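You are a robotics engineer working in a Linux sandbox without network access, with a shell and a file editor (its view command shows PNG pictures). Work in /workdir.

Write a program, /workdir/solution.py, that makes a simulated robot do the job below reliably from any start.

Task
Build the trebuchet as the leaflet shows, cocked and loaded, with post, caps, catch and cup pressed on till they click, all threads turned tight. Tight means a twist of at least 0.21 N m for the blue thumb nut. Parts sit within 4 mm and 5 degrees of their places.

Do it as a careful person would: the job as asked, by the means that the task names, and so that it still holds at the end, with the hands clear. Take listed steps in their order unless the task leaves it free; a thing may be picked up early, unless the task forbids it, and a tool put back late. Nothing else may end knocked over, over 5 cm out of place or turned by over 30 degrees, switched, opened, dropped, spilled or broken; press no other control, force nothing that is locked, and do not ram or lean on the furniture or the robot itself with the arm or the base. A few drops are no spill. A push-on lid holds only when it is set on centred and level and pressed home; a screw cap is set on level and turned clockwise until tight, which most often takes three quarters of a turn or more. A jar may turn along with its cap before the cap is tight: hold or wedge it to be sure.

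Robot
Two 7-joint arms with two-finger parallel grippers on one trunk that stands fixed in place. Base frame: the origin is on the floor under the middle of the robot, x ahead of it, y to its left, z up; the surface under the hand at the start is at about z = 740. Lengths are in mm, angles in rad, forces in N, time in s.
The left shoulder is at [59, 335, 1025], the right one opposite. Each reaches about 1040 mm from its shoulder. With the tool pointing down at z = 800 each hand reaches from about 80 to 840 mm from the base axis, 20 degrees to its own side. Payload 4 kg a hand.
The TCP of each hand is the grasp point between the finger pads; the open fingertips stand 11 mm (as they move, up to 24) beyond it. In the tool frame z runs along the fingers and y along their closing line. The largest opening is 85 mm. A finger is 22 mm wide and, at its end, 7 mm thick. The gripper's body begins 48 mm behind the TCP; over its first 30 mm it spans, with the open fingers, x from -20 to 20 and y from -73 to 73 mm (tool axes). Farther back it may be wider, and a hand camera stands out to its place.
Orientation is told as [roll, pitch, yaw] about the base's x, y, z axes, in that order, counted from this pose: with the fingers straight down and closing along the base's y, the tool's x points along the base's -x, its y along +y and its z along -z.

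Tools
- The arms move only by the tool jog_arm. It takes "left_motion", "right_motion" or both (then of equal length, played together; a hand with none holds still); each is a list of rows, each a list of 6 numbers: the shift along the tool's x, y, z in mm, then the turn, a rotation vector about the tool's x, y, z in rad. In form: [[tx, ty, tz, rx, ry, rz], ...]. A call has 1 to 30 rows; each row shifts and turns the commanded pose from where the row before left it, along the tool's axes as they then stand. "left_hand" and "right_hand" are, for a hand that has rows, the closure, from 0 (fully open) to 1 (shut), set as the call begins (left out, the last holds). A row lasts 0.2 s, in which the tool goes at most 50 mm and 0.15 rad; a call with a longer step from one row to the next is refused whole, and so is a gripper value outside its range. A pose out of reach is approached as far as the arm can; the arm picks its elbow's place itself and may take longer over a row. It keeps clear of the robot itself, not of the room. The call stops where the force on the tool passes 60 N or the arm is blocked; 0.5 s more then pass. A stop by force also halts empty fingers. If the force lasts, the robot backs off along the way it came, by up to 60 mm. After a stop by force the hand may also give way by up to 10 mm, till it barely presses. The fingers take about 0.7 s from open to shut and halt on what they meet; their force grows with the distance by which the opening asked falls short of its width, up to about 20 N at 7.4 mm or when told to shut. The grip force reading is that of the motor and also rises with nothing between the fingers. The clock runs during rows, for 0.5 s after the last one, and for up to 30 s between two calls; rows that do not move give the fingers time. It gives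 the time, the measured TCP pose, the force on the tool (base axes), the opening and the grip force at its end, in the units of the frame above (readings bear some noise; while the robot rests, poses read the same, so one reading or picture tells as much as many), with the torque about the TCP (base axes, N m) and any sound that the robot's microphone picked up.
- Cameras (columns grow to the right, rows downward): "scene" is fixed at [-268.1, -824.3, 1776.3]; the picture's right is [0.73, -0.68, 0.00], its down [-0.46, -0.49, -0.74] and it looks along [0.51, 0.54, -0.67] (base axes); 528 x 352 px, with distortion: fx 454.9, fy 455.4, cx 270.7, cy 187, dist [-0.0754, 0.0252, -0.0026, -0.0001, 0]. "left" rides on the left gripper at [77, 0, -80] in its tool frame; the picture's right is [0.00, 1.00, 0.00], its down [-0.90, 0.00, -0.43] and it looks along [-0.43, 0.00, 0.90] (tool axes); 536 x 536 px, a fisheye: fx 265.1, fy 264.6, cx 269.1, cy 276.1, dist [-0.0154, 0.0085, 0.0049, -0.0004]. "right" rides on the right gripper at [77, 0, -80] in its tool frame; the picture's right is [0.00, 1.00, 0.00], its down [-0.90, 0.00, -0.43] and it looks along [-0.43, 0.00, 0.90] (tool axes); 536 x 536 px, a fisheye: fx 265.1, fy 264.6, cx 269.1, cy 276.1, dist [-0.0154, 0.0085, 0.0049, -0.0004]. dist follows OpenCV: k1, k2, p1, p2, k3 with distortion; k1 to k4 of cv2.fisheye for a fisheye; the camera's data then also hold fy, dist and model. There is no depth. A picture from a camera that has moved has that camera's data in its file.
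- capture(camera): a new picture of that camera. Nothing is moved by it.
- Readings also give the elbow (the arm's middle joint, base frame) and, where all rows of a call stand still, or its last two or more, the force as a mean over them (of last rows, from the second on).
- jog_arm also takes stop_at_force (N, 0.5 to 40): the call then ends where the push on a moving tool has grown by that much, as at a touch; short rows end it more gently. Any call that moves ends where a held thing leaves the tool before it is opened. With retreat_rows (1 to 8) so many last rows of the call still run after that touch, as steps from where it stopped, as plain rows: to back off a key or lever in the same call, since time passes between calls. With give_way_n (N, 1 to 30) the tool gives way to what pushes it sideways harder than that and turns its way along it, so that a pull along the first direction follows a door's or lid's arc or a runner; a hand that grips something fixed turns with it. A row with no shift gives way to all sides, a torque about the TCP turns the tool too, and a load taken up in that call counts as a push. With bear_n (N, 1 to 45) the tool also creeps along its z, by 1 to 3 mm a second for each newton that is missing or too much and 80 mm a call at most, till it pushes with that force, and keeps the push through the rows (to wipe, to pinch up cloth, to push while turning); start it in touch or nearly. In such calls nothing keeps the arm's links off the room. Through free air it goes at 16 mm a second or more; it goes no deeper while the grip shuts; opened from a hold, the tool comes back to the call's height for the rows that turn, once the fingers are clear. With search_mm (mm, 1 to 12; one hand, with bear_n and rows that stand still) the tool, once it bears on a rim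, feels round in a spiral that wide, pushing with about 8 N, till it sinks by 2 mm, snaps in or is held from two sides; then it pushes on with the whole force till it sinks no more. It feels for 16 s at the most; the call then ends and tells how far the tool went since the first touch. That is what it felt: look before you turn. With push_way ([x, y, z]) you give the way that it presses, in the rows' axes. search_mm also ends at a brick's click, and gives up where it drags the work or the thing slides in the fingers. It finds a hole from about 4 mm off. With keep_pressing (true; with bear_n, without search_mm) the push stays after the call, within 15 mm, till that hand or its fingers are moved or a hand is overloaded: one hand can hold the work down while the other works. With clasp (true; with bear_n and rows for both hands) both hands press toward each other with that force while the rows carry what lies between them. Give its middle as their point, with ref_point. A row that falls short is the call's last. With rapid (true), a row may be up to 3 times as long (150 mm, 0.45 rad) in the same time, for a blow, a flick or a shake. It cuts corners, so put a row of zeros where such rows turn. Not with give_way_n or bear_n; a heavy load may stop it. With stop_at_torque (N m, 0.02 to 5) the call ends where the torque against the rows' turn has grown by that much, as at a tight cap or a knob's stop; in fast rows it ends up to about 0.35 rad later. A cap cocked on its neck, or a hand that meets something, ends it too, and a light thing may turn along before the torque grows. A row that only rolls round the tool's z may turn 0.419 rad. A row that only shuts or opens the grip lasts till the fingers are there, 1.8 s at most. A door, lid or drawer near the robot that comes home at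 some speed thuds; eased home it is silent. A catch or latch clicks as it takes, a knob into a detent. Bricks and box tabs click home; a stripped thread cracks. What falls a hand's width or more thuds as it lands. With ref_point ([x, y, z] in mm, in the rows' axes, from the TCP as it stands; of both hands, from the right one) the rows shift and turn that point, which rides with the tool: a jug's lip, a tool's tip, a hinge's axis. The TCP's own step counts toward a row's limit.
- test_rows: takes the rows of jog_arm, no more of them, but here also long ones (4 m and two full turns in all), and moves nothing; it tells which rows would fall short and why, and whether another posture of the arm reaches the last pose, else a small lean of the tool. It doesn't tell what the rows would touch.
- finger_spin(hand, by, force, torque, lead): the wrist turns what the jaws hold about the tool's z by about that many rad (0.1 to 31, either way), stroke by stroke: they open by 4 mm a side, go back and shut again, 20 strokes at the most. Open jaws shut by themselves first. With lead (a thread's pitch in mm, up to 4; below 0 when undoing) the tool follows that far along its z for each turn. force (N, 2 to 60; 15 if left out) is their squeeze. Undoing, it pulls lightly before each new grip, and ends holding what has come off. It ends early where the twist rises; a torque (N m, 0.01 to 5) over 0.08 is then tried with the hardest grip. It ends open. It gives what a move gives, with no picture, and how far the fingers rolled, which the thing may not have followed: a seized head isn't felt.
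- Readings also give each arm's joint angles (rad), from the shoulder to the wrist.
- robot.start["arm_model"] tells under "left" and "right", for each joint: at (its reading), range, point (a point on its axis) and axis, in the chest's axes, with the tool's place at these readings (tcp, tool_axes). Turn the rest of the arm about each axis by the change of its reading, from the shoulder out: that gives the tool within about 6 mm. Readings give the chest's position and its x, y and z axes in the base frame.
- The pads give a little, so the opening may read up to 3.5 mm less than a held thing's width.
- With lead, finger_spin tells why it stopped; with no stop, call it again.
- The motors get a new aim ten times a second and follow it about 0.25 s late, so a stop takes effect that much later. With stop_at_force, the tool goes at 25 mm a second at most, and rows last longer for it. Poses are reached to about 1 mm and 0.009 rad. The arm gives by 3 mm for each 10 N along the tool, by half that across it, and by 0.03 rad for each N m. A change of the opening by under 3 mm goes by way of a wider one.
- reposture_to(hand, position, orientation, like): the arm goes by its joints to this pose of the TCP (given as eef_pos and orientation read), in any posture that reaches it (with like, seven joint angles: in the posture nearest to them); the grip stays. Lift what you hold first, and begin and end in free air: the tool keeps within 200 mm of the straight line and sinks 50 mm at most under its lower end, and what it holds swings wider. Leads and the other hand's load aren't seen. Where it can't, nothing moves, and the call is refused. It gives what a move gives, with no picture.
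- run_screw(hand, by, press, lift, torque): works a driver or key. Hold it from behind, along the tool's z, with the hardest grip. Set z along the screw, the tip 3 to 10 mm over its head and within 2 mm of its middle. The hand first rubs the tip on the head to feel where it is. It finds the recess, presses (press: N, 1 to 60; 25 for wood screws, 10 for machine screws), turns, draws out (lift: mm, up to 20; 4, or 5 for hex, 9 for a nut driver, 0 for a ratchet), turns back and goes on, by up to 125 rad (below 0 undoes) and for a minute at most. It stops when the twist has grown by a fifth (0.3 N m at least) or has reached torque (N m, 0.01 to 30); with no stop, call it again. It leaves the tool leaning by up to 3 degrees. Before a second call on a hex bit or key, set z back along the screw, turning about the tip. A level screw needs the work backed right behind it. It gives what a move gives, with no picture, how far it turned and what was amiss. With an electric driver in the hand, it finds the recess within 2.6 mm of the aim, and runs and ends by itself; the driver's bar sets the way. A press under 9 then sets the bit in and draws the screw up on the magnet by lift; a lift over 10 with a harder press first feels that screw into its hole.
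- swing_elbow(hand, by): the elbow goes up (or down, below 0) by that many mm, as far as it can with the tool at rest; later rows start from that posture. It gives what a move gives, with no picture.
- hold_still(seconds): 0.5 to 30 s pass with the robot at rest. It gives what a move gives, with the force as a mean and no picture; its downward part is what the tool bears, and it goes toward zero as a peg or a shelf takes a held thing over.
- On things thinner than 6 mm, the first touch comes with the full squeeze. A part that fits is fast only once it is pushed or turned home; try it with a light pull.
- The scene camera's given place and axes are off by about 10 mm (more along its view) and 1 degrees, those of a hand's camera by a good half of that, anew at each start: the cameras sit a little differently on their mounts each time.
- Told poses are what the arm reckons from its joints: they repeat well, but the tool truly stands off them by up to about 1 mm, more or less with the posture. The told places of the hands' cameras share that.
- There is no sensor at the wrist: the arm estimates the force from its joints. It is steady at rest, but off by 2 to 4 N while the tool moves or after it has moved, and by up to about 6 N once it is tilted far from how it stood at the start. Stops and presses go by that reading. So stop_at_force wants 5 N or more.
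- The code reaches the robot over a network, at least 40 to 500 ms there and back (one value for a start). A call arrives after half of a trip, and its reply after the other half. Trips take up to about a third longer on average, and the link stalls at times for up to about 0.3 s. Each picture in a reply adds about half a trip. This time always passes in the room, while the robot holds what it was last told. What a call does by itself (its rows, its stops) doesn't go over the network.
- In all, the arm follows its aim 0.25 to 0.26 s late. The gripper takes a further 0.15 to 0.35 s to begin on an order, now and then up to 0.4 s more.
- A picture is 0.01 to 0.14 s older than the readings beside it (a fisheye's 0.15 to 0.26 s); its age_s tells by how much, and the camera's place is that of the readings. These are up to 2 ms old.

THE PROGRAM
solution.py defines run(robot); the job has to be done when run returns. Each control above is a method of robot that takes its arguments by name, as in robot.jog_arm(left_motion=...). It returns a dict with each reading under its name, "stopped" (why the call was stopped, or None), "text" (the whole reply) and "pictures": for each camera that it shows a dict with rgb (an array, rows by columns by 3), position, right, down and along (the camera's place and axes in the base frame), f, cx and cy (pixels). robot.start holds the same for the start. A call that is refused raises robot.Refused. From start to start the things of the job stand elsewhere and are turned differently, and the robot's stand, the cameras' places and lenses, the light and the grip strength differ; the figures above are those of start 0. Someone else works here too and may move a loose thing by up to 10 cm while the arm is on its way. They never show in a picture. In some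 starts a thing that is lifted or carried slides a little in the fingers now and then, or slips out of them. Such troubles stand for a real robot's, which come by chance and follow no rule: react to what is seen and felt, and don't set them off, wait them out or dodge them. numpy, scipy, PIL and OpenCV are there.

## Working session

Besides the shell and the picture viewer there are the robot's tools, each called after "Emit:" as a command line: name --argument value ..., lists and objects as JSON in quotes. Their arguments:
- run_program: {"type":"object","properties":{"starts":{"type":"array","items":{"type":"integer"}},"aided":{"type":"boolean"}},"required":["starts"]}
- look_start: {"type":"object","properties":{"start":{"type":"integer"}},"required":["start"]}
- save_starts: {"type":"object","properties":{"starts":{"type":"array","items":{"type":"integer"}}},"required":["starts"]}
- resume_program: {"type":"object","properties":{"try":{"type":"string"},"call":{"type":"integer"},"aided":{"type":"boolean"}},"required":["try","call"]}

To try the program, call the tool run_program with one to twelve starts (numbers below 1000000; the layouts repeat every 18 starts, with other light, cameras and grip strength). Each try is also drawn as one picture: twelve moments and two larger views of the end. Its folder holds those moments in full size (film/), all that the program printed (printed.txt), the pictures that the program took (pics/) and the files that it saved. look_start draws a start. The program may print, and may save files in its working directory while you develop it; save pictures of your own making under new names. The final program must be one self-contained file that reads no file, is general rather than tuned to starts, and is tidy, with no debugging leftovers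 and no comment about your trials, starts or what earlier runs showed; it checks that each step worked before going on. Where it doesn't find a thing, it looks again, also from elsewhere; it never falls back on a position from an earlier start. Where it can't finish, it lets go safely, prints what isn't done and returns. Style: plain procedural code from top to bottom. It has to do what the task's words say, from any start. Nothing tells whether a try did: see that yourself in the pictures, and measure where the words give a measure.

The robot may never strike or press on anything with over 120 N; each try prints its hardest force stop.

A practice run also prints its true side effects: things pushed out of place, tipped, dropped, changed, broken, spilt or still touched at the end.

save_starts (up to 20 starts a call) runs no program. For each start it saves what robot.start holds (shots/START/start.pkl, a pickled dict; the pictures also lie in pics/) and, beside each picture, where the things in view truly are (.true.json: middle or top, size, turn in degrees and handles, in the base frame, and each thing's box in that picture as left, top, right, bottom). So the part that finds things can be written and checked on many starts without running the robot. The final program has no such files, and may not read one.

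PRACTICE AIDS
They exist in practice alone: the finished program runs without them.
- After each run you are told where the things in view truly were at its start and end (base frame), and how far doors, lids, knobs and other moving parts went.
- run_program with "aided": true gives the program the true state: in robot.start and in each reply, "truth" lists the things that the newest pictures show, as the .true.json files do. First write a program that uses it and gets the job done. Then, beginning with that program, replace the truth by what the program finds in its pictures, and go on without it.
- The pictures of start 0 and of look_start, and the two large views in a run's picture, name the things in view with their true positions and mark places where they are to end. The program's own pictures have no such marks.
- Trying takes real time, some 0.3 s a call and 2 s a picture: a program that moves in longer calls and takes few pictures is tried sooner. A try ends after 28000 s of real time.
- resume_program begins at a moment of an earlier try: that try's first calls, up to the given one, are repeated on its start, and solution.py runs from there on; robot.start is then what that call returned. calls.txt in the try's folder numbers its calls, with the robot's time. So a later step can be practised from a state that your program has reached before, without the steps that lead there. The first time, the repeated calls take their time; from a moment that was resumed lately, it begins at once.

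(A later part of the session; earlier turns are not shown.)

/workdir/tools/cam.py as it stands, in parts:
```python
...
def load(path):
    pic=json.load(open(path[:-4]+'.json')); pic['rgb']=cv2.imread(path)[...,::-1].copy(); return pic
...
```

```bash
cd /workdir && cat dev/m_base.py dev/m_parts.py dev/m_fing.py tools/lab.py tools/cam.py tools/grid.py tools/sheet.py dev/e4.py; ls start0 start0/pics shots/0 shots/0/pics runs/006_start18
```

```text
import sys; sys.path.insert(0,'/workdir/tools')
from lab import *
V=[getview(n) for n in 'rb0 rb1 rb2 rb3 rb4 rb5 rb6 rb7 rb8 rb9 rb10 lb0 lb1 lb2 lb3 lb4 lb5'.split()]
def base(P,full=True):
    zp=P['zp']; L=[loop(oblong(P['hx'],P['hy']),zp)]; S=[solid((-170,-65,0),(170,65,zp))]
    if full:
      L=prism(oblong(P['hx'],P['hy']),0,zp)
      for x,y,hx,hy,z in [(P['sx'],P['sy'],P['shx'],P['shy'],P['sz']),(P['sx'],-P['sy'],P['shx'],P['shy'],P['sz']),(P['kx'],0,P['kh'],P['kh'],P['kz']),(P['px'],0,P['phx'],P['phy'],P['pz']),(-P['px2'],0,P['phx'],P['phy'],P['pz'])]:
        L+=prism(oblong(hx,hy,x,y),zp,z); S.append(solid((x-hx,y-hy,zp),(x+hx,y+hy,z)))
    return shape(L,S,gap=3)
P=dict(zp=15,hx=170,hy=65,sx=-55,sy=36,shx=65,shy=8.5,sz=39,kx=96,kh=12,kz=39,px=148,px2=148,phx=19,phy=29,pz=23,bx=470,by=-33,bz=740,yaw=-89,f=0)
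for k in 'rl':
    for a in 'xyzabc': P[k+a]=0
def make(P,full=True):
    f=base(P,full); T=pose(P['bx'],P['by'],P['bz'],P['yaw'])
    return [(dict(v,f=v['f']+P['f'],fy=v['fy']+P['f']),camof(P,v),f,T,[]) for v in V]
cal={k+a:(6 if a in 'xyz' else 0.7) for k in 'rl' for a in 'xyzabc'}
P=dimfit(lambda P:make(P,False),P,dict(cal,bx=1,by=1,yaw=1,zp=3),reaches=(16,12,8,5,3,2))
dims={k:2 for k in 'zp sx sy shx shy sz kx kh kz px px2 phx phy pz'.split()}
P=dimfit(make,P,dict(cal,bx=1,by=1,yaw=1,**dims),reaches=(4,3,3,2,2,1.5))
per={}
for v in V:
    for a in 'xyzabc': P['_'+v['name']+a]=0; per['_'+v['name']+a]=0.1 if a in 'xyz' else 0.02
P=dimfit(make,P,dict(cal,bx=1,by=1,bz=1,yaw=1,hx=1,hy=1,f=1,**dims,**per),reaches=(2,1.5,1.2))
for v in V: print(v['name'],np.array([P['_'+v['name']+a] for a in 'xyzabc']))
pickle.dump(P,open('/workdir/dev/cal0.pkl','wb'))
o=overlay(make(P),scale=2.6); cv2.imwrite('/workdir/tmp/a.png',stack([o[i] for i in (0,2,7,9,10,12)],3))
import sys; sys.path.insert(0,'/workdir/tools')
from lab import *
C=cal0(); D5='/workdir/runs/005_start0'; D3='/workdir/runs/003_start0'
import os
def G(n):
    v=getview(n,D3 if os.path.exists(f'{D3}/{n}.pkl') else D5); v['f']+=C['f']; v['fy']+=C['f']; return v
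XZ=frame(rx(np.pi/2)); YZ=frame(np.array([[0,0,1],[1,0,0],[0,1,0.]]))
def post(P):
    a,b,c,z1,z2,z3=[P[k] for k in 'a b c z1 z2 z3'.split()]
    half=[(a,0),(a,z1),(b,z1),(b,z3),(c+1,z3),(c,z3-2),(c,z2)]
    return shape(prism(half+[(-x,z) for x,z in half[::-1]],-P['t'],P['t'],YZ),[solid((-P['t'],-a,0),(P['t'],a,z1)),solid((-P['t'],-b,z1),(P['t'],b,z2))]+[solid((-P['t'],s*(c+.5),z2),(P['t'],s*b,z3)) for s in(-1,1)])
def catch(P):
    a,b,c,z1,z2,z3,t,u=[P[k] for k in 'a b c z1 z2 z3 t u'.split()]
    half=[(c,z1),(c,0),(b,0),(b,z2)]
    poly=half+[(-x,z) for x,z in half[::-1]]
    return shape([loop(poly,-a,YZ),loop(poly,a,YZ),loop(oblong(a,b),z2)[:2],loop(oblong(a,b),z2)[2:4],loop(oblong(a,b),0)[:2],loop(oblong(a,b),0)[2:4]]+prism(oblong(t,u),z2,z3),[solid((-a,-b,0),(a,b,z2)),solid((-t,-u,z2),(t,u,z3))])
def cap(P):
    a,b,c,z1,z2=[P[k] for k in 'a b c z1 z2'.split()]
    half=[(c,z1),(c,0),(b,0),(b,z2)]
    poly=half+[(-x,z) for x,z in half[::-1]]
    return shape([loop(poly,-a,XZ),loop(poly,a,XZ)]+[loop(oblong(b,a),z)[i:i+2] for z in (0,z2) for i in (1,3)],[solid((-b,-a,0),(b,a,z2))])
def tie(P):
    return shape(prism(oblong(P['a'],P['b']),0,P['h'])+[loop(circle(P['r'],s*P['c']),P['h']) for s in(-1,1)],[solid((-P['a'],-P['b'],0),(P['a'],P['b'],P['h']))])
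def block(P): return shape(prism(oblong(P['a'],P['b']),0,P['h']),[solid((-P['a'],-P['b'],0),(P['a'],P['b'],P['h']))])
def disc(P):
    r,h,z0=P['r'],P['h'],P.get('z0',0)
    return shape([loop(circle(r),h),loop(circle(P.get('r2',r)),z0),loop(circle(P['q']),h)],[solid((-r,-r,z0),(r,r,h),round_=True)],[((0,0,z0),(0,0,h),P.get('r2',r))])
def tower(P):
    g=lambda s:[P[k] for k in s.split()]
    t,fx,fz,l0,l1,w,hx,hz,top,nx,nz,px,pr,pz,c0,c1=g('t fx fz l0 l1 w hx hz top nx nz px pr pz c0 c1')
    leg=lambda z: l0+(l1-l0)*(z-30)/101
    half=[(fx,0),(fx,fz-3),(fx-3,fz),(leg(fz)+w,fz),(leg(hz)+w,hz),(hx,hz),(hx,top),(nx+1,top),(nx,top-2),(nx,nz)]
    L=prism(half+[(-x,z) for x,z in half[::-1]],-t,t,XZ)
    for z0,z1 in ((fz,c0),(c1,hz)):
        q=[(leg(z0)-w,z0),(leg(z1)-w,z1),(w-leg(z1),z1),(w-leg(z0),z0)]; L+=[loop(q,t,XZ),loop(q,-t,XZ)]
    S=[solid((-fx,-t,0),(fx,t,fz)),solid((-hx,-t,hz),(hx,t,nz)),solid((-18,-t,c0),(18,t,c1))]
    for s in(-1,1):
        S+=[solid((s*(nx+.4),-t,nz),(s*hx,t,top)),solid((-w*.97,-t,0),(w*.97,t,106),frame(ry(-s*np.arctan2(l0-l1,101)),(s*l0,0,30))),solid((s*px-pr,-pr,fz),(s*px+pr,pr,pz),round_=True)]
        L+=[loop(circle(pr*0.7,s*px),pz)]
    return shape(L,S,[((s*px,0,fz),(s*px,0,pz-2),pr) for s in(-1,1)])
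def beam(P):
    g=lambda s:[P[k] for k in s.split()]
    a,b,h,ax,ar,al,sr,sl,sx,st,sh,fr,fh,px,pr,ph=g('a b h ax ar al sr sl sx st sh fr fh px pr ph')
    L=[np.array([(-a+4,y,z),(a-4,y,z)]) for y in(-b,b) for z in (0,h)]+[np.array([(x,-b,h/2),(x,b,h/2)]) for x in(-a,a)]
    L+=[loop(circle(fr,sx),fh),loop(circle(st-.5,sx),sh),loop(circle(st,sx),fh),loop(circle(pr*.8,px),ph),loop(circle(pr,px),h)]
    A=shift(ax,0,h/2)@XZ
    L+=[loop(circle(ar),s*al,A) for s in(-1,1)]+[loop(circle(sr),s*sl,A) for s in(-1,1)]
    S=[solid((-a+1,-b,0),(a-1,b,h)),solid((-ar,-ar,-al),(ar,ar,al),A,True),solid((-sr,-sr,-sl),(sr,sr,sl),A,True),solid((sx-fr,-fr,h),(sx+fr,fr,fh),round_=True),solid((sx-st,-st,h),(sx+st,st,sh-.5),round_=True),solid((px-pr,-pr,h),(px+pr,pr,ph-1),round_=True)]
    R=[((sx,0,fh),(sx,0,sh-1),st),((px,0,h),(px,0,ph-1),pr)]+[((ax,s*y0,h/2),(ax,s*y1,h/2),r) for s in(-1,1) for y0,y1,r in((b,sl,sr),(sl,al,ar))]
    return shape(L,S,R)
def rack(P):
    g=lambda s:[P[k] for k in s.split()]
    a,b,h,c,sx,sy,sz,kx,kh,kz=g('a b h c sx sy sz kx kh kz')
    L=prism(oblong(a,b,c),0,h); S=[solid((c-a,-b,0),(c+a,b,h))]
    for x,y,hx,hy,z in [(0,35,sx,sy,sz),(0,-35,sx,sy,sz),(kx,0,kh,kh,kz)]:
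        L+=prism(oblong(hx,hy,x,y),h,z); S.append(solid((x-hx,y-hy,h),(x+hx,y+hy,z)))
    return shape(L,S)
FR=dict(t=4,fx=60,fz=30,l0=31,l1=7,w=4.6,hx=13.5,hz=131,top=160,nx=4.3,nz=146,px=50,pr=2.7,pz=48,c0=75,c1=85)
RK=dict(a=90,b=65,h=10,c=15,sx=65,sy=9,sz=22,kx=90,kh=14,kz=26)
rk=lambda: placed(rack(RK)['solids'],pose(561,287.5,740,-103))
jobs={
 'post':(post,dict(a=8,b=15.7,c=8.7,z1=131,z2=145,z3=155,t=8),(336,329,740,159),'lp0 lp1 lp2 lp3 lp4 lp5',[]),
 'catch':(catch,dict(a=11.5,b=19,c=10,z1=10,z2=15,z3=29,t=3,u=12),(400,260,740,10),'lc0 lc1 lc2 lp2 lf2 lp5',[]),
 'cap':(cap,dict(a=7.5,b=17.5,c=5.5,z1=10,z2=15),(315,55,740,-86),'rk0 rk1 rb0 rb2',[]),
 'tie':(tie,dict(a=44,b=7,h=9,r=3.7,c=35),(308,237,740,-74),'lp0 lc0 lc1 lt0 lp5 lc2',[]),
 'block':(block,dict(a=15,b=25,h=30),(547,-248,740,70),'rq0 ra0 rb10 rb9',[]),
 'disc':(disc,dict(r=20,h=9,q=5),(372,-244,740,0),'rn0 rn1 rq0',[]),
 'nut':(disc,dict(r=15,h=12,q=4.2,r2=15.5),(357,-175,740,0),'rn0 rn1 rb9 rb10',[]),
 'cup':(disc,dict(r=24.6,h=27,q=21,z0=7),(625,-367,740,0),'rc0 rc1 rc2 rc3',[]),
 'tower':(tower,FR,(527,295,750,-103),'lf0 lf1 lf2 lf3 lf5 lf6',rk()),
 'beam':(beam,dict(a=144,b=8,h=9.6,ax=-65,ar=3.5,al=47,sr=4.8,sl=29,sx=-130,st=4,sh=56,fr=13.5,fh=12,px=135,pr=3.5,ph=19),(602,-53,751.5,-90),'ra0 ra1 ra2 ra3 ra4 ra5',[]),
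 'rack':(rack,RK,(561,287.5,740,-103),'lf0 lf1 lf2 lf3 lf5 lf6',placed(tower(FR)['solids'],pose(527,295,750,-103))+placed(tower(FR)['solids'],pose(595,280,750,-103))),
}
out=[]
for name in sys.argv[1:]:
    fn,dims,p,views,oth=jobs[name]; V=[G(n) for n in views.split()]
    P=dict(C); P.update({'d'+k:v for k,v in dims.items()}); P.update(X=p[0],Y=p[1],Z=p[2],W=p[3])
    per={}
    for v in V:
        for a in 'xyzabc': P['_'+v['name']+a]=0; per['_'+v['name']+a]=0.05 if a in 'xyz' else 0.005
    def make(P):
        f=fn({k:P['d'+k] for k in dims}); return [(v,camof(P,v),f,pose(P['X'],P['Y'],P['Z'],P['W']),oth) for v in V]
    print(name)
    P=dimfit(make,P,dict(X=2,Y=2,W=2,Z=0.2),reaches=(6,4,2),verbose=False)
    P=dimfit(make,P,dict(X=2,Y=2,W=2,Z=0.1,**{'d'+k:(3 if name=='rack' else 0.5) for k in dims},**per),reaches=(5,4,3,2,1.5) if name=='rack' else (3,2,2,1.5,1.5))
    out+=overlay(make(P),scale=1.9)[:4]
cv2.imwrite('/workdir/tmp/a.png',stack(out,4))
import sys; sys.path.insert(0,'/workdir/tools')
import lab
from lab import *
C=cal0(); D5='/workdir/runs/005_start0'; D3='/workdir/runs/003_start0'
import os
def G(n): return getview(n,D3 if os.path.exists(f'{D3}/{n}.pkl') else D5)
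def pads(P,w):
    tip=P['tip']-44+np.sqrt(57.5**2-(w/2-5.7)**2); L=[];S=[]
    for s in (-1,1):
        y0,y1=s*(w/2+P['in']),s*(w/2+P['out']); x=P['x']; z0=tip-30
        L+=[np.array([(x,y0,z0),(x,y0,tip),(x,y1,tip),(x,y1,z0)]),np.array([(x,y0,tip),(-x,y0,tip),(-x,y0,z0)])]
        S+=[solid((-x,y0,z0-7),(x,y1,tip))]
    return shape(L,S,gap=1)
lab.fingers=lambda v,c:[]
for grp in ('lg0 lg25 lg50 lg75 lg90','lb0 lb1 lb2 lb3 lb4 lb5','rb0 rb1 rb2 rb3 rb4 rb5 rb6 rb7'):
    V=[G(n) for n in grp.split()]; k=grp[0]
    P=dict(C,tip=11,x=11,out=7.5); P['in']=0; P['f']=0
    def make(P): return [(v,mount(P,v['hand']),pads(P,v['opening']),np.eye(4),[]) for v in V]
    print([round(C[k+a],2) for a in 'xyzabc'])
    P=dimfit(make,P,{k+a:1 for a in 'xyz'},reaches=(5,4,3,2,2),verbose=True)
    P=dimfit(make,P,{**{k+a:1 for a in 'xyz'},'in':1,'out':1,'x':1},reaches=(3,2,2,1.5))
    if grp[1]=='g': o=overlay(make(P),half=140,scale=2.7,centre=(269,350)); o=[o[0],o[2],o[4]]
    elif k=='r': o+=overlay(make(P),half=140,scale=2.7,centre=(269,350))[1:2]
cv2.imwrite('/workdir/tmp/a.png',stack([i[80:560] for i in o],2))
import sys; sys.path.insert(0,'/workdir/tools')
from grid import *
from scipy.spatial.transform import Rotation as Rot
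np.set_printoptions(precision=2,suppress=True,linewidth=170)
exec(open('/workdir/dev/vis.py').read())
_a=np.radians(25.5)
MOUNT=frame(np.c_[[0,1,0],[-np.cos(_a),0,-np.sin(_a)],[-np.sin(_a),0,np.cos(_a)]],(77,0,-80))
exec(open('/workdir/dev/fit.py').read())
def getview(n,D='/workdir/runs/003_start0',hand=None):
    d=pickle.load(open(f'{D}/{n}.pkl','rb')); h=hand or d.get('hand') or ('right' if n[0]=='r' else 'left')
    v=make_view(d['pic'],h,d['r'][h+'_opening']); v['name']=n; v['pic']=d['pic']; return v
def fingers(view,cam):
    w=view['opening']/2; tip=-33+np.sqrt(57.5**2-(w-5.7)**2)
    o=[solid((-40,-45,-140),(40,45,-60))]
    for s in (-1,1):
        o+=[solid((-13,s*(w-2),tip-40),(13,s*(w+10),tip+2)),solid((-16,s*(w-1),tip-60),(16,s*(w+26),tip-10)),solid((-22,s*5,-85),(22,s*(w+36),tip-38))]
    return placed(o,cam@inv(MOUNT))
def dimfit(make,P,free,reaches=(8,5,3,2,1.5,1.5,1.2),verbose=True,sig=0.5):
    """make(P)-> list of (view,cam,form,T,others); free: {name: sigma}"""
    P=dict(P); P0=dict(P); names=list(free); sg=np.array([free[n] for n in names])
    for reach in reaches:
        items=make(P); meas=[]
        for view,cam,form,T,oth in items:
            ok,pts,uv,nr=seen_edges(view,cam,form,T,list(oth)+fingers(view,cam))
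            if ok.sum()==0: meas.append((ok,uv[ok],nr[ok],np.zeros(0),np.zeros(0),apply(inv(T),cam[:3,3]))); continue
            off,w=find_edges(view,uv[ok],nr[ok],reach); meas.append((ok,uv[ok],nr[ok],off,w,apply(inv(T),cam[:3,3])))
        r=np.concatenate([m[3] for m in meas]); w=np.concatenate([m[4] for m in meas]); J=[]
        for n in names:
            for eps in (1e-4,-1e-4):
                try:
                    Q=dict(P); Q[n]+=eps
                    J.append(np.concatenate([((pixels(v,apply(inv(c)@T,outline(f,m[5])[0][m[0]]))-m[1])*m[2]).sum(1) for (v,c,f,T,_),m in zip(make(Q),meas)])/eps); break
                except IndexError: pass
        J=np.array(J).T; x0=np.array([P[n]-P0[n] for n in names]); d=np.zeros(len(names))
        for k in range(6):
            e=r-J@d; ww=w/(1+(e/(max(0.35,reach/4) if k else reach))**2)/sig**2
            H=J.T@(J*ww[:,None])+np.diag(1/sg**2); d=np.linalg.solve(H,J.T@(ww*r)-x0/sg**2)
        for n,v in zip(names,d): P[n]+=v
    e=r-J@d
    if verbose:
        print('n',len(r),'mad',np.median(np.abs(e[w>0.5])),'inl',np.mean((np.abs(e)<0.7)*w))
        sd=np.sqrt(np.diag(np.linalg.inv(H))); print(', '.join(f'{n}={P[n]:.2f}' for n,s in zip(names,sd) if n[0]!='_'))
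    return P
def overlay(items,half=None,scale=3,centre=None):
    out=[]
    byv={}
    for it in items: byv.setdefault(id(it[0]),[]).append(it)
    for its in byv.values():
        view=its[0][0]; U=[];W=[]
        for _,cam,form,T,oth in its:
            ok,pts,uv,nr=seen_edges(view,cam,form,T,list(oth)+fingers(view,cam))
            if ok.sum():
                off,w=find_edges(view,uv[ok],nr[ok],1.5); U.append(uv[ok]); W.append((np.abs(off)<0.7)*w)
        if not U: continue
        U=np.vstack(U);W=np.concatenate(W)
        c=np.round((U.min(0)+U.max(0))/2).astype(int) if centre is None else np.array(centre); h=half or int((U.max(0)-U.min(0)).max()/2+8)
        s=scale if half else scale*100/h
        im=cv2.copyMakeBorder(view['rgb'][...,::-1],400,400,400,400,cv2.BORDER_CONSTANT)[400+c[1]-h:400+c[1]+h,400+c[0]-h:400+c[0]+h]
        im=cv2.resize((255*(im/255.)**0.75).astype(np.uint8),None,fx=s,fy=s,interpolation=cv2.INTER_CUBIC)
        for u,w in zip(U,W):
            q=((u-c+h+0.5)*s-0.5); cv2.circle(im,(int(q[0]*8),int(q[1]*8)),7,(0,255,0) if w>0.4 else (0,0,255),-1,cv2.LINE_AA,3)
        im=im[::-1,::-1].copy(); cv2.putText(im,view.get('name',''),(5,18),0,0.6,(0,255,255),2); out.append(im)
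    return out
def mount(P,h):
    k=h[0]; return nudge(MOUNT,np.array([P[k+'x'],P[k+'y'],P[k+'z'],*np.radians([P[k+'a'],P[k+'b'],P[k+'c']])]))
def camof(P,v):
    c=v['tool']@mount(P,v['hand']); n='_'+v['name']
    if n+'x' in P: c=nudge(c,np.array([P[n+'x'],P[n+'y'],P[n+'z'],*np.radians([P[n+'a'],P[n+'b'],P[n+'c']])]))
    return c
def calpic(v,P):
    c=camof(P,v); p=dict(v['pic']); p.update(position=c[:3,3],right=c[:3,0],down=c[:3,1],along=c[:3,2],f=v['f']+P.get('f',0),fy=v['fy']+P.get('f',0)); return p
def cal0(): return pickle.load(open('/workdir/dev/cal0.pkl','rb'))
import numpy as np, cv2, json, pickle
def proj(pic,P):
    P=np.asarray(P,float); d=P-np.array(pic['position'])
    x=d@np.array(pic['right']); y=d@np.array(pic['down']); z=d@np.array(pic['along'])
    k=pic['dist']
    if pic['model']=='fisheye':
        r=np.hypot(x,y)+1e-9; t=np.arctan2(r,z); t2=t*t
        td=t*(1+t2*(k[0]+t2*(k[1]+t2*(k[2]+t2*k[3]))))
        u=td*x/r; v=td*y/r
    else:
        a=x/z;b=y/z;r2=a*a+b*b; g=1+r2*(k[0]+r2*(k[1]+r2*k[4]))
        u=a*g+2*k[2]*a*b+k[3]*(r2+2*a*a); v=b*g+k[2]*(r2+2*b*b)+2*k[3]*a*b
    return np.stack([pic['f']*u+pic['cx'],pic['fy']*v+pic['cy']],-1)
def ray(pic,uv):
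    uv=np.asarray(uv,float); u=(uv[...,0]-pic['cx'])/pic['f']; v=(uv[...,1]-pic['cy'])/pic['fy']; k=pic['dist']
    if pic['model']=='fisheye':
        td=np.hypot(u,v)+1e-9; t=td.copy() if hasattr(td,'copy') else td
        for _ in range(12):
            t2=t*t; t=td/(1+t2*(k[0]+t2*(k[1]+t2*(k[2]+t2*k[3]))))
        d=np.stack([np.sin(t)*u/td,np.sin(t)*v/td,np.cos(t)],-1)
    else:
        a,b=u,v
        for _ in range(12):
            r2=a*a+b*b; g=1+r2*(k[0]+r2*(k[1]+r2*k[4]))
            a,b=(u-2*k[2]*a*b-k[3]*(r2+2*a*a))/g,(v-k[2]*(r2+2*b*b)-2*k[3]*a*b)/g
        d=np.stack([a,b,np.ones_like(a)],-1); d=d/np.linalg.norm(d,axis=-1,keepdims=True)
    return d@np.array([pic['right'],pic['down'],pic['along']])
def onz(pic,uv,z):
    d=ray(pic,uv); p=np.array(pic['position'])
    return p+d*((z-p[2])/d[...,2])[...,None]
def tri(obs):
    A=np.zeros((3,3));b=np.zeros(3)
    for pic,uv in obs:
        d=ray(pic,uv); M=np.eye(3)-np.outer(d,d); A+=M; b+=M@np.array(pic['position'])
    return np.linalg.solve(A,b)
def load(path):
    pic=json.load(open(path[:-4]+'.json')); pic['rgb']=cv2.imread(path)[...,::-1].copy(); return pic
def plane_view(pic,origin,ex,ey,w,h,res):
    """image of plane: origin at the centre, ex to the right, ey downward; w,h in mm, res px/mm"""
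    a=(np.arange(int(w*res))+0.5)/res-w/2; b=(np.arange(int(h*res))+0.5)/res-h/2
    P=np.array(origin,float)+a[None,:,None]*np.array(ex,float)+b[:,None,None]*np.array(ey,float)
    uv=proj(pic,P).astype(np.float32)
    return cv2.remap(pic['rgb'],uv[...,0],uv[...,1],cv2.INTER_CUBIC)
import sys; sys.path.insert(0,'/workdir/tools')
from cam import *
def gridview(pic,T,origin,ex,ey,w,h,res,step=10,gamma=0.7,label=''):
    o=T[:3,:3]@np.array(origin,float)+T[:3,3]
    im=plane_view(pic,o,T[:3,:3]@np.array(ex,float),T[:3,:3]@np.array(ey,float),w,h,res)[...,::-1]
    im=(255*(im/255.)**gamma).astype(np.uint8).copy()
    a0=np.dot(origin,ex); b0=np.dot(origin,ey); sa=np.sum(ex); sb=np.sum(ey)
    ov=im.copy()
    for a in np.arange(np.ceil((a0-w/2)/step)*step,a0+w/2,step):
        x=int(round((a-a0+w/2)*res)); cv2.line(ov,(x,0),(x,im.shape[0]),(255,255,255),1); cv2.putText(im,f'{a*sa+0:.0f}',(x-8,im.shape[0]-3),0,0.38,(0,0,255),1); cv2.putText(ov,f'{a*sa+0:.0f}',(x-8,im.shape[0]-3),0,0.38,(0,0,255),1)
    for b in np.arange(np.ceil((b0-h/2)/step)*step,b0+h/2,step):
        y=int(round((b-b0+h/2)*res)); cv2.line(ov,(0,y),(im.shape[1],y),(255,255,255),1); cv2.putText(im,f'{b*sb+0:.0f}',(1,y+4),0,0.38,(0,0,255),1); cv2.putText(ov,f'{b*sb+0:.0f}',(1,y+4),0,0.38,(0,0,255),1)
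    im=cv2.addWeighted(im,0.75,ov,0.25,0)
    cv2.putText(im,label,(30,15),0,0.55,(0,255,255),1)
    return im
def pose(x,y,z,deg):
    a=np.radians(deg); T=np.eye(4); T[:2,:2]=[[np.cos(a),-np.sin(a)],[np.sin(a),np.cos(a)]]; T[:3,3]=x,y,z; return T
def getpic(n,D='/workdir/runs/003_start0'): return pickle.load(open(f'{D}/{n}.pkl','rb'))['pic']
def stack(ims,cols):
    h=max(i.shape[0] for i in ims); w=max(i.shape[1] for i in ims)
    ims=[cv2.copyMakeBorder(i,0,h-i.shape[0]+2,0,w-i.shape[1]+2,cv2.BORDER_CONSTANT) for i in ims]
    while len(ims)%cols: ims.append(ims[0]*0)
    return np.vstack([np.hstack(ims[i:i+cols]) for i in range(0,len(ims),cols)])
import sys,pickle,cv2,numpy as np
# sheet.py dir out cols scale half names...
D,out,cols,s,half=sys.argv[1],sys.argv[2],int(sys.argv[3]),float(sys.argv[4]),int(sys.argv[5])
o=[]
for n in sys.argv[6:]:
    c=(269,266)
    if '@' in n:
        n,a=n.split('@'); c=tuple(map(int,a.split(',')))
    im=pickle.load(open(f'{D}/{n}.pkl','rb'))['pic']['rgb'][...,::-1]
    im=cv2.copyMakeBorder(im,300,300,300,300,cv2.BORDER_CONSTANT)
    im=im[300+c[1]-half:300+c[1]+half,300+c[0]-half:300+c[0]+half][::-1,::-1]
    im=(255*(im/255.)**0.8).astype(np.uint8)
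    im=cv2.resize(im,None,fx=s,fy=s,interpolation=cv2.INTER_CUBIC); cv2.putText(im,n,(5,20),0,0.7,(0,255,255),2); o.append(im)
while len(o)%cols: o.append(o[0]*0)
cv2.imwrite(out,np.vstack([np.hstack(o[i:i+cols]) for i in range(0,len(o),cols)]))

D = np.radians
def run(robot):
    S['robot'] = robot; S['r'] = robot.start
    truth = robot.start['truth']
    pickle.dump(truth, open('truth.pkl', 'wb'))
    for h in SIDE:
        pickle.dump(dict(pic=robot.start['pictures'][h], hand=h, r={k: v for k, v in S['r'].items() if k != 'pictures'}), open(h[0] + 's.pkl', 'wb'))
    B = np.array([t['centre'] for t in truth if t['name'] == 'trebuchet base'][0]) * [1, 1, 0]
    go('right', upright([330, -450, 1060], D(-40)))
    for h, s in SIDE.items():
        for i, (x, y, z, yaw, lean) in enumerate([(-70, 110, 990, 0, (0, 0)), (-40, 90, 985, 90, (0, 0)), (-70, 150, 1000, 180, (0, 0)), (30, 340, 1020, 130, (0, -10)), (-60, 370, 1010, 30, (-12, 0))]):
            T = upright(B + [x, s * y, z], s * D(yaw), (s * D(lean[0]), D(lean[1]), 0))
            go(h, T); snap(h, h[0] + str(i))
            if np.linalg.norm(tool(h)[:3, 3] - T[:3, 3]) > 6: print(h, i, 'short', tool(h)[:3, 3] - T[:3, 3])
        if h == 'left': go(h, upright([330, s * 450, 1060], s * D(40)))
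runs/006_start18:
calls.txt
film
film.png
l0.pkl
l1.pkl
l2.pkl
l3.pkl
l4.pkl
ls.pkl
pics
printed.txt
r0.pkl
r1.pkl
r2.pkl
r3.pkl
r4.pkl
rs.pkl
solution.py
truth.pkl

shots/0:
pics
start.pkl

shots/0/pics:
000_left.json
000_left.png
000_left.true.json
000_right.json
000_right.png
000_right.true.json
000_scene.json
000_scene.png
000_scene.true.json

start0:
pics

start0/pics:
000_left.json
000_left.png
000_right.json
000_right.png
000_scene.json
000_scene.png
```

```bash
cd /workdir && cat tools/lay.py && python3 tools/lay.py
```

```text
import json,sys
for s in range(18):
    th={}
    for c in ('scene','left','right'):
        for t in json.load(open(f'shots/{s}/pics/000_{c}.true.json'))['things']:
            th[(t['name'],tuple(t['centre']))]=t
    print('--',s)
    print('; '.join(f"{t['name']} {[int(v) for v in t['centre']]} y{int(t['yaw'])}"+(f" tilt{t['tilt']}" if t['tilt'] else '') for k,t in sorted(th.items())))
-- 0
arm catch [400, 260, 754] y10; ballast block [349, -327, 755] y-5; ballast block [547, -248, 755] y70; bearing cap [315, 55, 747] y-86; bearing cap [578, 421, 747] y-17; catch post [336, 329, 817] y159; contest ball [466, -378, 766] y-111; counterweight disc [333, -479, 744] y98; counterweight disc [370, -398, 744] y-68; counterweight disc [372, -244, 744] y93; cross tie [308, 237, 744] y-74; cross tie [337, 399, 744] y8; throwing arm [602, -53, 779] y-90; tower frame [527, 295, 830] y-103; tower frame [595, 280, 830] y-103; trebuchet base [470, -33, 759] y-89
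-- 1
arm catch [533, 423, 754] y-172; ballast block [426, -387, 755] y-11; ballast block [446, -51, 755] y100; bearing cap [476, 344, 747] y-167; bearing cap [736, 169, 747] y29; catch post [441, 8, 817] y76; contest ball [589, -413, 766] y-51; counterweight disc [420, -171, 744] y-1; counterweight disc [448, -271, 744] y116; counterweight disc [722, -350, 744] y-97; cross tie [438, 100, 744] y-84; cross tie [484, 227, 744] y-143; throwing arm [699, -9, 779] y-88; tower frame [574, 298, 830] y-90; tower frame [644, 298, 830] y-90; trebuchet base [557, -50, 759] y-90
-- 2
arm catch [446, 132, 754] y-112; ballast block [474, -296, 755] y112; ballast block [525, -438, 755] y-12; bearing cap [492, 255, 747] y141; bearing cap [799, 215, 747] y40; catch post [752, 348, 817] y98; contest ball [414, -115, 766] y163; counterweight disc [431, -31, 744] y-22; counterweight disc [573, -365, 744] y148; counterweight disc [708, -300, 744] y159; cross tie [388, 254, 744] y124; cross tie [511, 425, 744] y-7; throwing arm [708, -53, 779] y-89; tower frame [581, 272, 830] y-97; tower frame [650, 264, 830] y-97; trebuchet base [564, -58, 759] y-91
-- 3
arm catch [452, 4, 754] y18; ballast block [437, -362, 755] y-151; ballast block [768, -166, 755] y36; bearing cap [445, 184, 747] y-9; bearing cap [473, 387, 747] y110; catch post [476, 84, 817] y-39; contest ball [710, -346, 766] y81; counterweight disc [476, -61, 744] y92; counterweight disc [613, -253, 744] y-65; counterweight disc [788, -285, 744] y-21; cross tie [472, 281, 744] y51; cross tie [590, 404, 744] y89; throwing arm [745, 50, 779] y-91; tower frame [675, 363, 830] y-75; tower frame [742, 381, 830] y-75; trebuchet base [595, 8, 759] y-86
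-- 4
arm catch [390, -137, 754] y-133; ballast block [398, -313, 755] y58; ballast block [427, -407, 755] y-124; bearing cap [399, -61, 747] y169; bearing cap [472, 412, 747] y130; catch post [420, 75, 817] y136; contest ball [518, -359, 766] y-137; counterweight disc [363, -235, 744] y37; counterweight disc [537, -528, 744] y53; counterweight disc [735, -436, 744] y-140; cross tie [416, 301, 744] y-113; cross tie [465, 150, 744] y-135; throwing arm [656, -78, 779] y-90; tower frame [593, 264, 830] y-99; tower frame [662, 253, 830] y-99; trebuchet base [519, -87, 759] y-89
-- 5
arm catch [511, 207, 754] y115; ballast block [476, -142, 755] y-29; ballast block [547, -512, 755] y-109; bearing cap [440, -3, 747] y73; bearing cap [805, 160, 747] y-131; catch post [690, 248, 827] y35; contest ball [676, -470, 766] y147; counterweight disc [468, -489, 744] y77; counterweight disc [728, -331, 744] y108; counterweight disc [787, -506, 744] y150; cross tie [519, 142, 744] y-145; cross tie [556, 376, 744] y-3; throwing arm [735, -113, 779] y-92; tower frame [658, 220, 830] y-87; tower frame [728, 224, 830] y-87; trebuchet base [592, -106, 759] y-92
-- 6
arm catch [597, 362, 754] y17; ballast block [545, -211, 755] y-176; ballast block [625, -167, 755] y29; bearing cap [497, 466, 747] y167; bearing cap [696, 488, 747] y168; catch post [537, 158, 817] y-159; contest ball [747, -184, 766] y-79 tilt65; counterweight disc [506, -112, 744] y131; counterweight disc [621, -307, 744] y-37; counterweight disc [821, -139, 744] y-45; cross tie [510, -20, 744] y136; cross tie [511, 275, 744] y-123; throwing arm [778, 74, 779] y-91; tower frame [708, 379, 830] y-94; tower frame [778, 375, 830] y-94; trebuchet base [645, 60, 759] y-89
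-- 7
arm catch [568, 179, 754] y-90; ballast block [493, -392, 755] y-15; ballast block [595, -333, 755] y11; bearing cap [573, 244, 747] y64; bearing cap [629, 415, 747] y-136; catch post [493, 223, 817] y-43; contest ball [555, -501, 766] y-142; counterweight disc [454, -494, 744] y-79; counterweight disc [465, -134, 744] y-174; counterweight disc [773, -434, 744] y-74; cross tie [480, 153, 744] y153; cross tie [481, 27, 744] y84; throwing arm [749, -78, 779] y-89; tower frame [683, 255, 830] y-100; tower frame [752, 243, 830] y-100; trebuchet base [589, -103, 759] y-94
-- 8
arm catch [410, 309, 754] y-163; ballast block [379, -8, 755] y-170; ballast block [725, -155, 755] y-17; bearing cap [429, 137, 747] y-87; bearing cap [663, 500, 747] y-78; catch post [429, 377, 817] y-153; contest ball [518, -379, 766] y163; counterweight disc [401, -373, 744] y-141; counterweight disc [419, 70, 744] y-111; counterweight disc [503, -161, 744] y8; cross tie [430, 233, 744] y11; cross tie [539, 415, 744] y-99; throwing arm [710, 40, 779] y-87; tower frame [607, 375, 830] y-90; tower frame [677, 375, 830] y-90; trebuchet base [571, 73, 759] y-90
-- 9
arm catch [417, 140, 754] y-148; ballast block [393, -258, 755] y179; ballast block [455, -448, 755] y169; bearing cap [429, 62, 747] y167; bearing cap [730, 217, 747] y102; catch post [645, 303, 817] y-121; contest ball [383, -128, 766] y86; counterweight disc [414, -380, 744] y-170; counterweight disc [498, -539, 744] y-33; counterweight disc [620, -302, 744] y-80; cross tie [359, 40, 744] y-122; cross tie [466, 309, 744] y-85; throwing arm [652, -103, 779] y-90; tower frame [561, 173, 830] y-88; tower frame [631, 176, 830] y-88; trebuchet base [507, -140, 759] y-89
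-- 10
arm catch [454, 2, 754] y-28; ballast block [524, -306, 755] y-86; ballast block [769, -446, 755] y-105; bearing cap [521, 413, 747] y-157; bearing cap [734, 358, 747] y122; catch post [722, 181, 817] y27; contest ball [634, -463, 766] y-177; counterweight disc [415, -69, 744] y-61; counterweight disc [486, -394, 744] y-51; counterweight disc [710, -236, 744] y-103; cross tie [428, 138, 744] y-95; cross tie [496, 171, 744] y116; throwing arm [702, -53, 779] y-90; tower frame [588, 259, 830] y-87; tower frame [658, 262, 830] y-87; trebuchet base [566, -73, 759] y-92
-- 11
arm catch [367, 346, 754] y-152; ballast block [346, -18, 755] y1; ballast block [437, -358, 755] y118; bearing cap [392, 77, 747] y163; bearing cap [731, 299, 747] y3; catch post [362, 124, 817] y-3; contest ball [699, -266, 766] y-156; counterweight disc [539, -413, 744] y105; counterweight disc [542, -232, 744] y-7; counterweight disc [626, -158, 744] y-123; cross tie [408, 268, 744] y166; cross tie [440, 352, 744] y87; throwing arm [637, 77, 778] y91 tilt3; tower frame [554, 344, 830] y-90; tower frame [624, 344, 830] y-90; trebuchet base [507, 0, 759] y-90
-- 12
arm catch [385, -26, 754] y148; ballast block [435, -426, 755] y-84; ballast block [700, -390, 755] y-150; bearing cap [409, 125, 747] y119; bearing cap [732, 295, 747] y109; catch post [427, 356, 817] y-118; contest ball [396, -147, 766] y-47; counterweight disc [456, -302, 744] y-118; counterweight disc [523, -405, 744] y99; counterweight disc [587, -456, 744] y71; cross tie [392, 205, 744] y-136; cross tie [426, 293, 744] y38; throwing arm [656, -66, 779] y-89; tower frame [525, 323, 830] y-91; tower frame [595, 322, 830] y-91; trebuchet base [520, -41, 759] y-91
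-- 13
arm catch [397, 26, 754] y-104; ballast block [390, -342, 755] y-45; ballast block [455, 6, 755] y164; bearing cap [520, 254, 747] y45; bearing cap [795, 279, 747] y-172; catch post [754, 239, 817] y102; contest ball [488, -231, 766] y92; counterweight disc [403, -202, 744] y154; counterweight disc [449, -73, 744] y-15; counterweight disc [478, -393, 744] y-25; cross tie [433, 250, 744] y-29; cross tie [478, 396, 744] y53; throwing arm [706, 39, 779] y88; tower frame [605, 332, 830] y-90; tower frame [675, 333, 830] y-90; trebuchet base [566, 16, 759] y-92
-- 14
arm catch [734, 347, 754] y-114; ballast block [482, -242, 755] y0; ballast block [595, -213, 755] y126; bearing cap [495, 164, 747] y153; bearing cap [871, 411, 747] y159; catch post [467, 112, 817] y-124; contest ball [747, -259, 766] y162; counterweight disc [504, 56, 744] y19; counterweight disc [744, -350, 744] y-134; counterweight disc [754, -161, 744] y72; cross tie [480, 338, 744] y56; cross tie [691, 514, 744] y-25; throwing arm [752, 47, 779] y-90; tower frame [577, 361, 830] y-82; tower frame [646, 370, 830] y-82; trebuchet base [616, 10, 759] y-89
-- 15
arm catch [440, 262, 754] y145; ballast block [519, -444, 755] y-152; ballast block [797, -451, 755] y173; bearing cap [439, 345, 747] y179; bearing cap [461, 191, 747] y-105; catch post [623, 124, 817] y85; contest ball [508, -298, 766] y-93; counterweight disc [590, -328, 744] y-131; counterweight disc [666, -303, 744] y13; counterweight disc [772, -293, 744] y143; cross tie [483, 107, 744] y121; cross tie [502, 381, 744] y109; throwing arm [747, -45, 779] y-88; tower frame [591, 278, 830] y-80; tower frame [660, 290, 830] y-80; trebuchet base [611, -82, 759] y-89
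-- 16
arm catch [441, 402, 754] y-30; ballast block [461, -397, 755] y-59; ballast block [527, -349, 755] y14; bearing cap [432, 246, 747] y106; bearing cap [806, 273, 747] y-155; catch post [685, 134, 817] y-6; contest ball [415, -148, 766] y137; counterweight disc [413, -483, 744] y-37; counterweight disc [524, -470, 744] y-162; counterweight disc [797, -452, 744] y103; cross tie [411, 98, 744] y45; cross tie [432, -32, 744] y-47; throwing arm [702, -53, 779] y-90; tower frame [567, 281, 830] y-69; tower frame [632, 306, 830] y-69; trebuchet base [567, -43, 759] y-92
-- 17
arm catch [437, 323, 754] y-35; ballast block [531, -397, 755] y145; ballast block [547, -482, 755] y155; bearing cap [763, 423, 747] y58; bearing cap [804, 229, 747] y72; catch post [709, 136, 817] y-150; contest ball [445, -292, 766] y-34; counterweight disc [464, -384, 744] y166; counterweight disc [579, -300, 744] y92; counterweight disc [735, -273, 744] y25; cross tie [467, -73, 744] y132; cross tie [494, 230, 744] y-106; throwing arm [734, -82, 779] y-89; tower frame [657, 275, 830] y-90; tower frame [727, 275, 830] y-90; trebuchet base [598, -49, 759] y-88
```

```bash
cd /workdir && python3 tools/sheet.py runs/006_start18 tmp/a.png 3 1.0 268 ls l0 l1 l2 l3 l4 && python3 tools/sheet.py runs/006_start18 tmp/b.png 3 1.0 268 rs r0 r1 r2 r3 r4; cat runs/006_start18/calls.txt | head -30; python3 -c "
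import pickle
t=pickle.load(open('runs/006_start18/truth.pkl','rb'))
for x in t[:4]: print(x)"
```

```text
1 2.4 s jog_arm
2 3.6 s jog_arm
3 3.7 s capture
4 6.9 s jog_arm
5 7.0 s capture
6 10.3 s jog_arm
7 10.4 s capture
8 13.6 s jog_arm
9 13.7 s capture
10 18.4 s jog_arm
11 18.5 s capture
12 20.1 s jog_arm
13 22.5 s jog_arm
14 22.6 s capture
15 25.9 s jog_arm
16 25.9 s capture
17 29.2 s jog_arm
18 29.3 s capture
19 31.8 s jog_arm
20 31.9 s capture
21 35.7 s jog_arm
22 35.8 s capture
{'name': 'trebuchet base', 'centre': [470.0, -32.0, 759.0], 'size': [340.0, 130.0, 39.0], 'yaw': -89.0, 'tilt': 0, 'foot_top_z': [740.0, 779.0]}
{'name': 'ballast block', 'centre': [547.0, -247.0, 755.0], 'size': [30.0, 50.0, 30.0], 'yaw': 70.0, 'tilt': 0, 'foot_top_z': [740.0, 770.0]}
{'name': 'ballast block', 'centre': [349.0, -327.0, 755.0], 'size': [30.0, 50.0, 30.0], 'yaw': -5.0, 'tilt': 0, 'foot_top_z': [740.0, 770.0]}
{'name': 'tower frame', 'centre': [527.0, 295.0, 830.0], 'size': [120.0, 8.0, 160.0], 'yaw': -103.0, 'tilt': 0, 'foot_top_z': [750.0, 910.0]}
```

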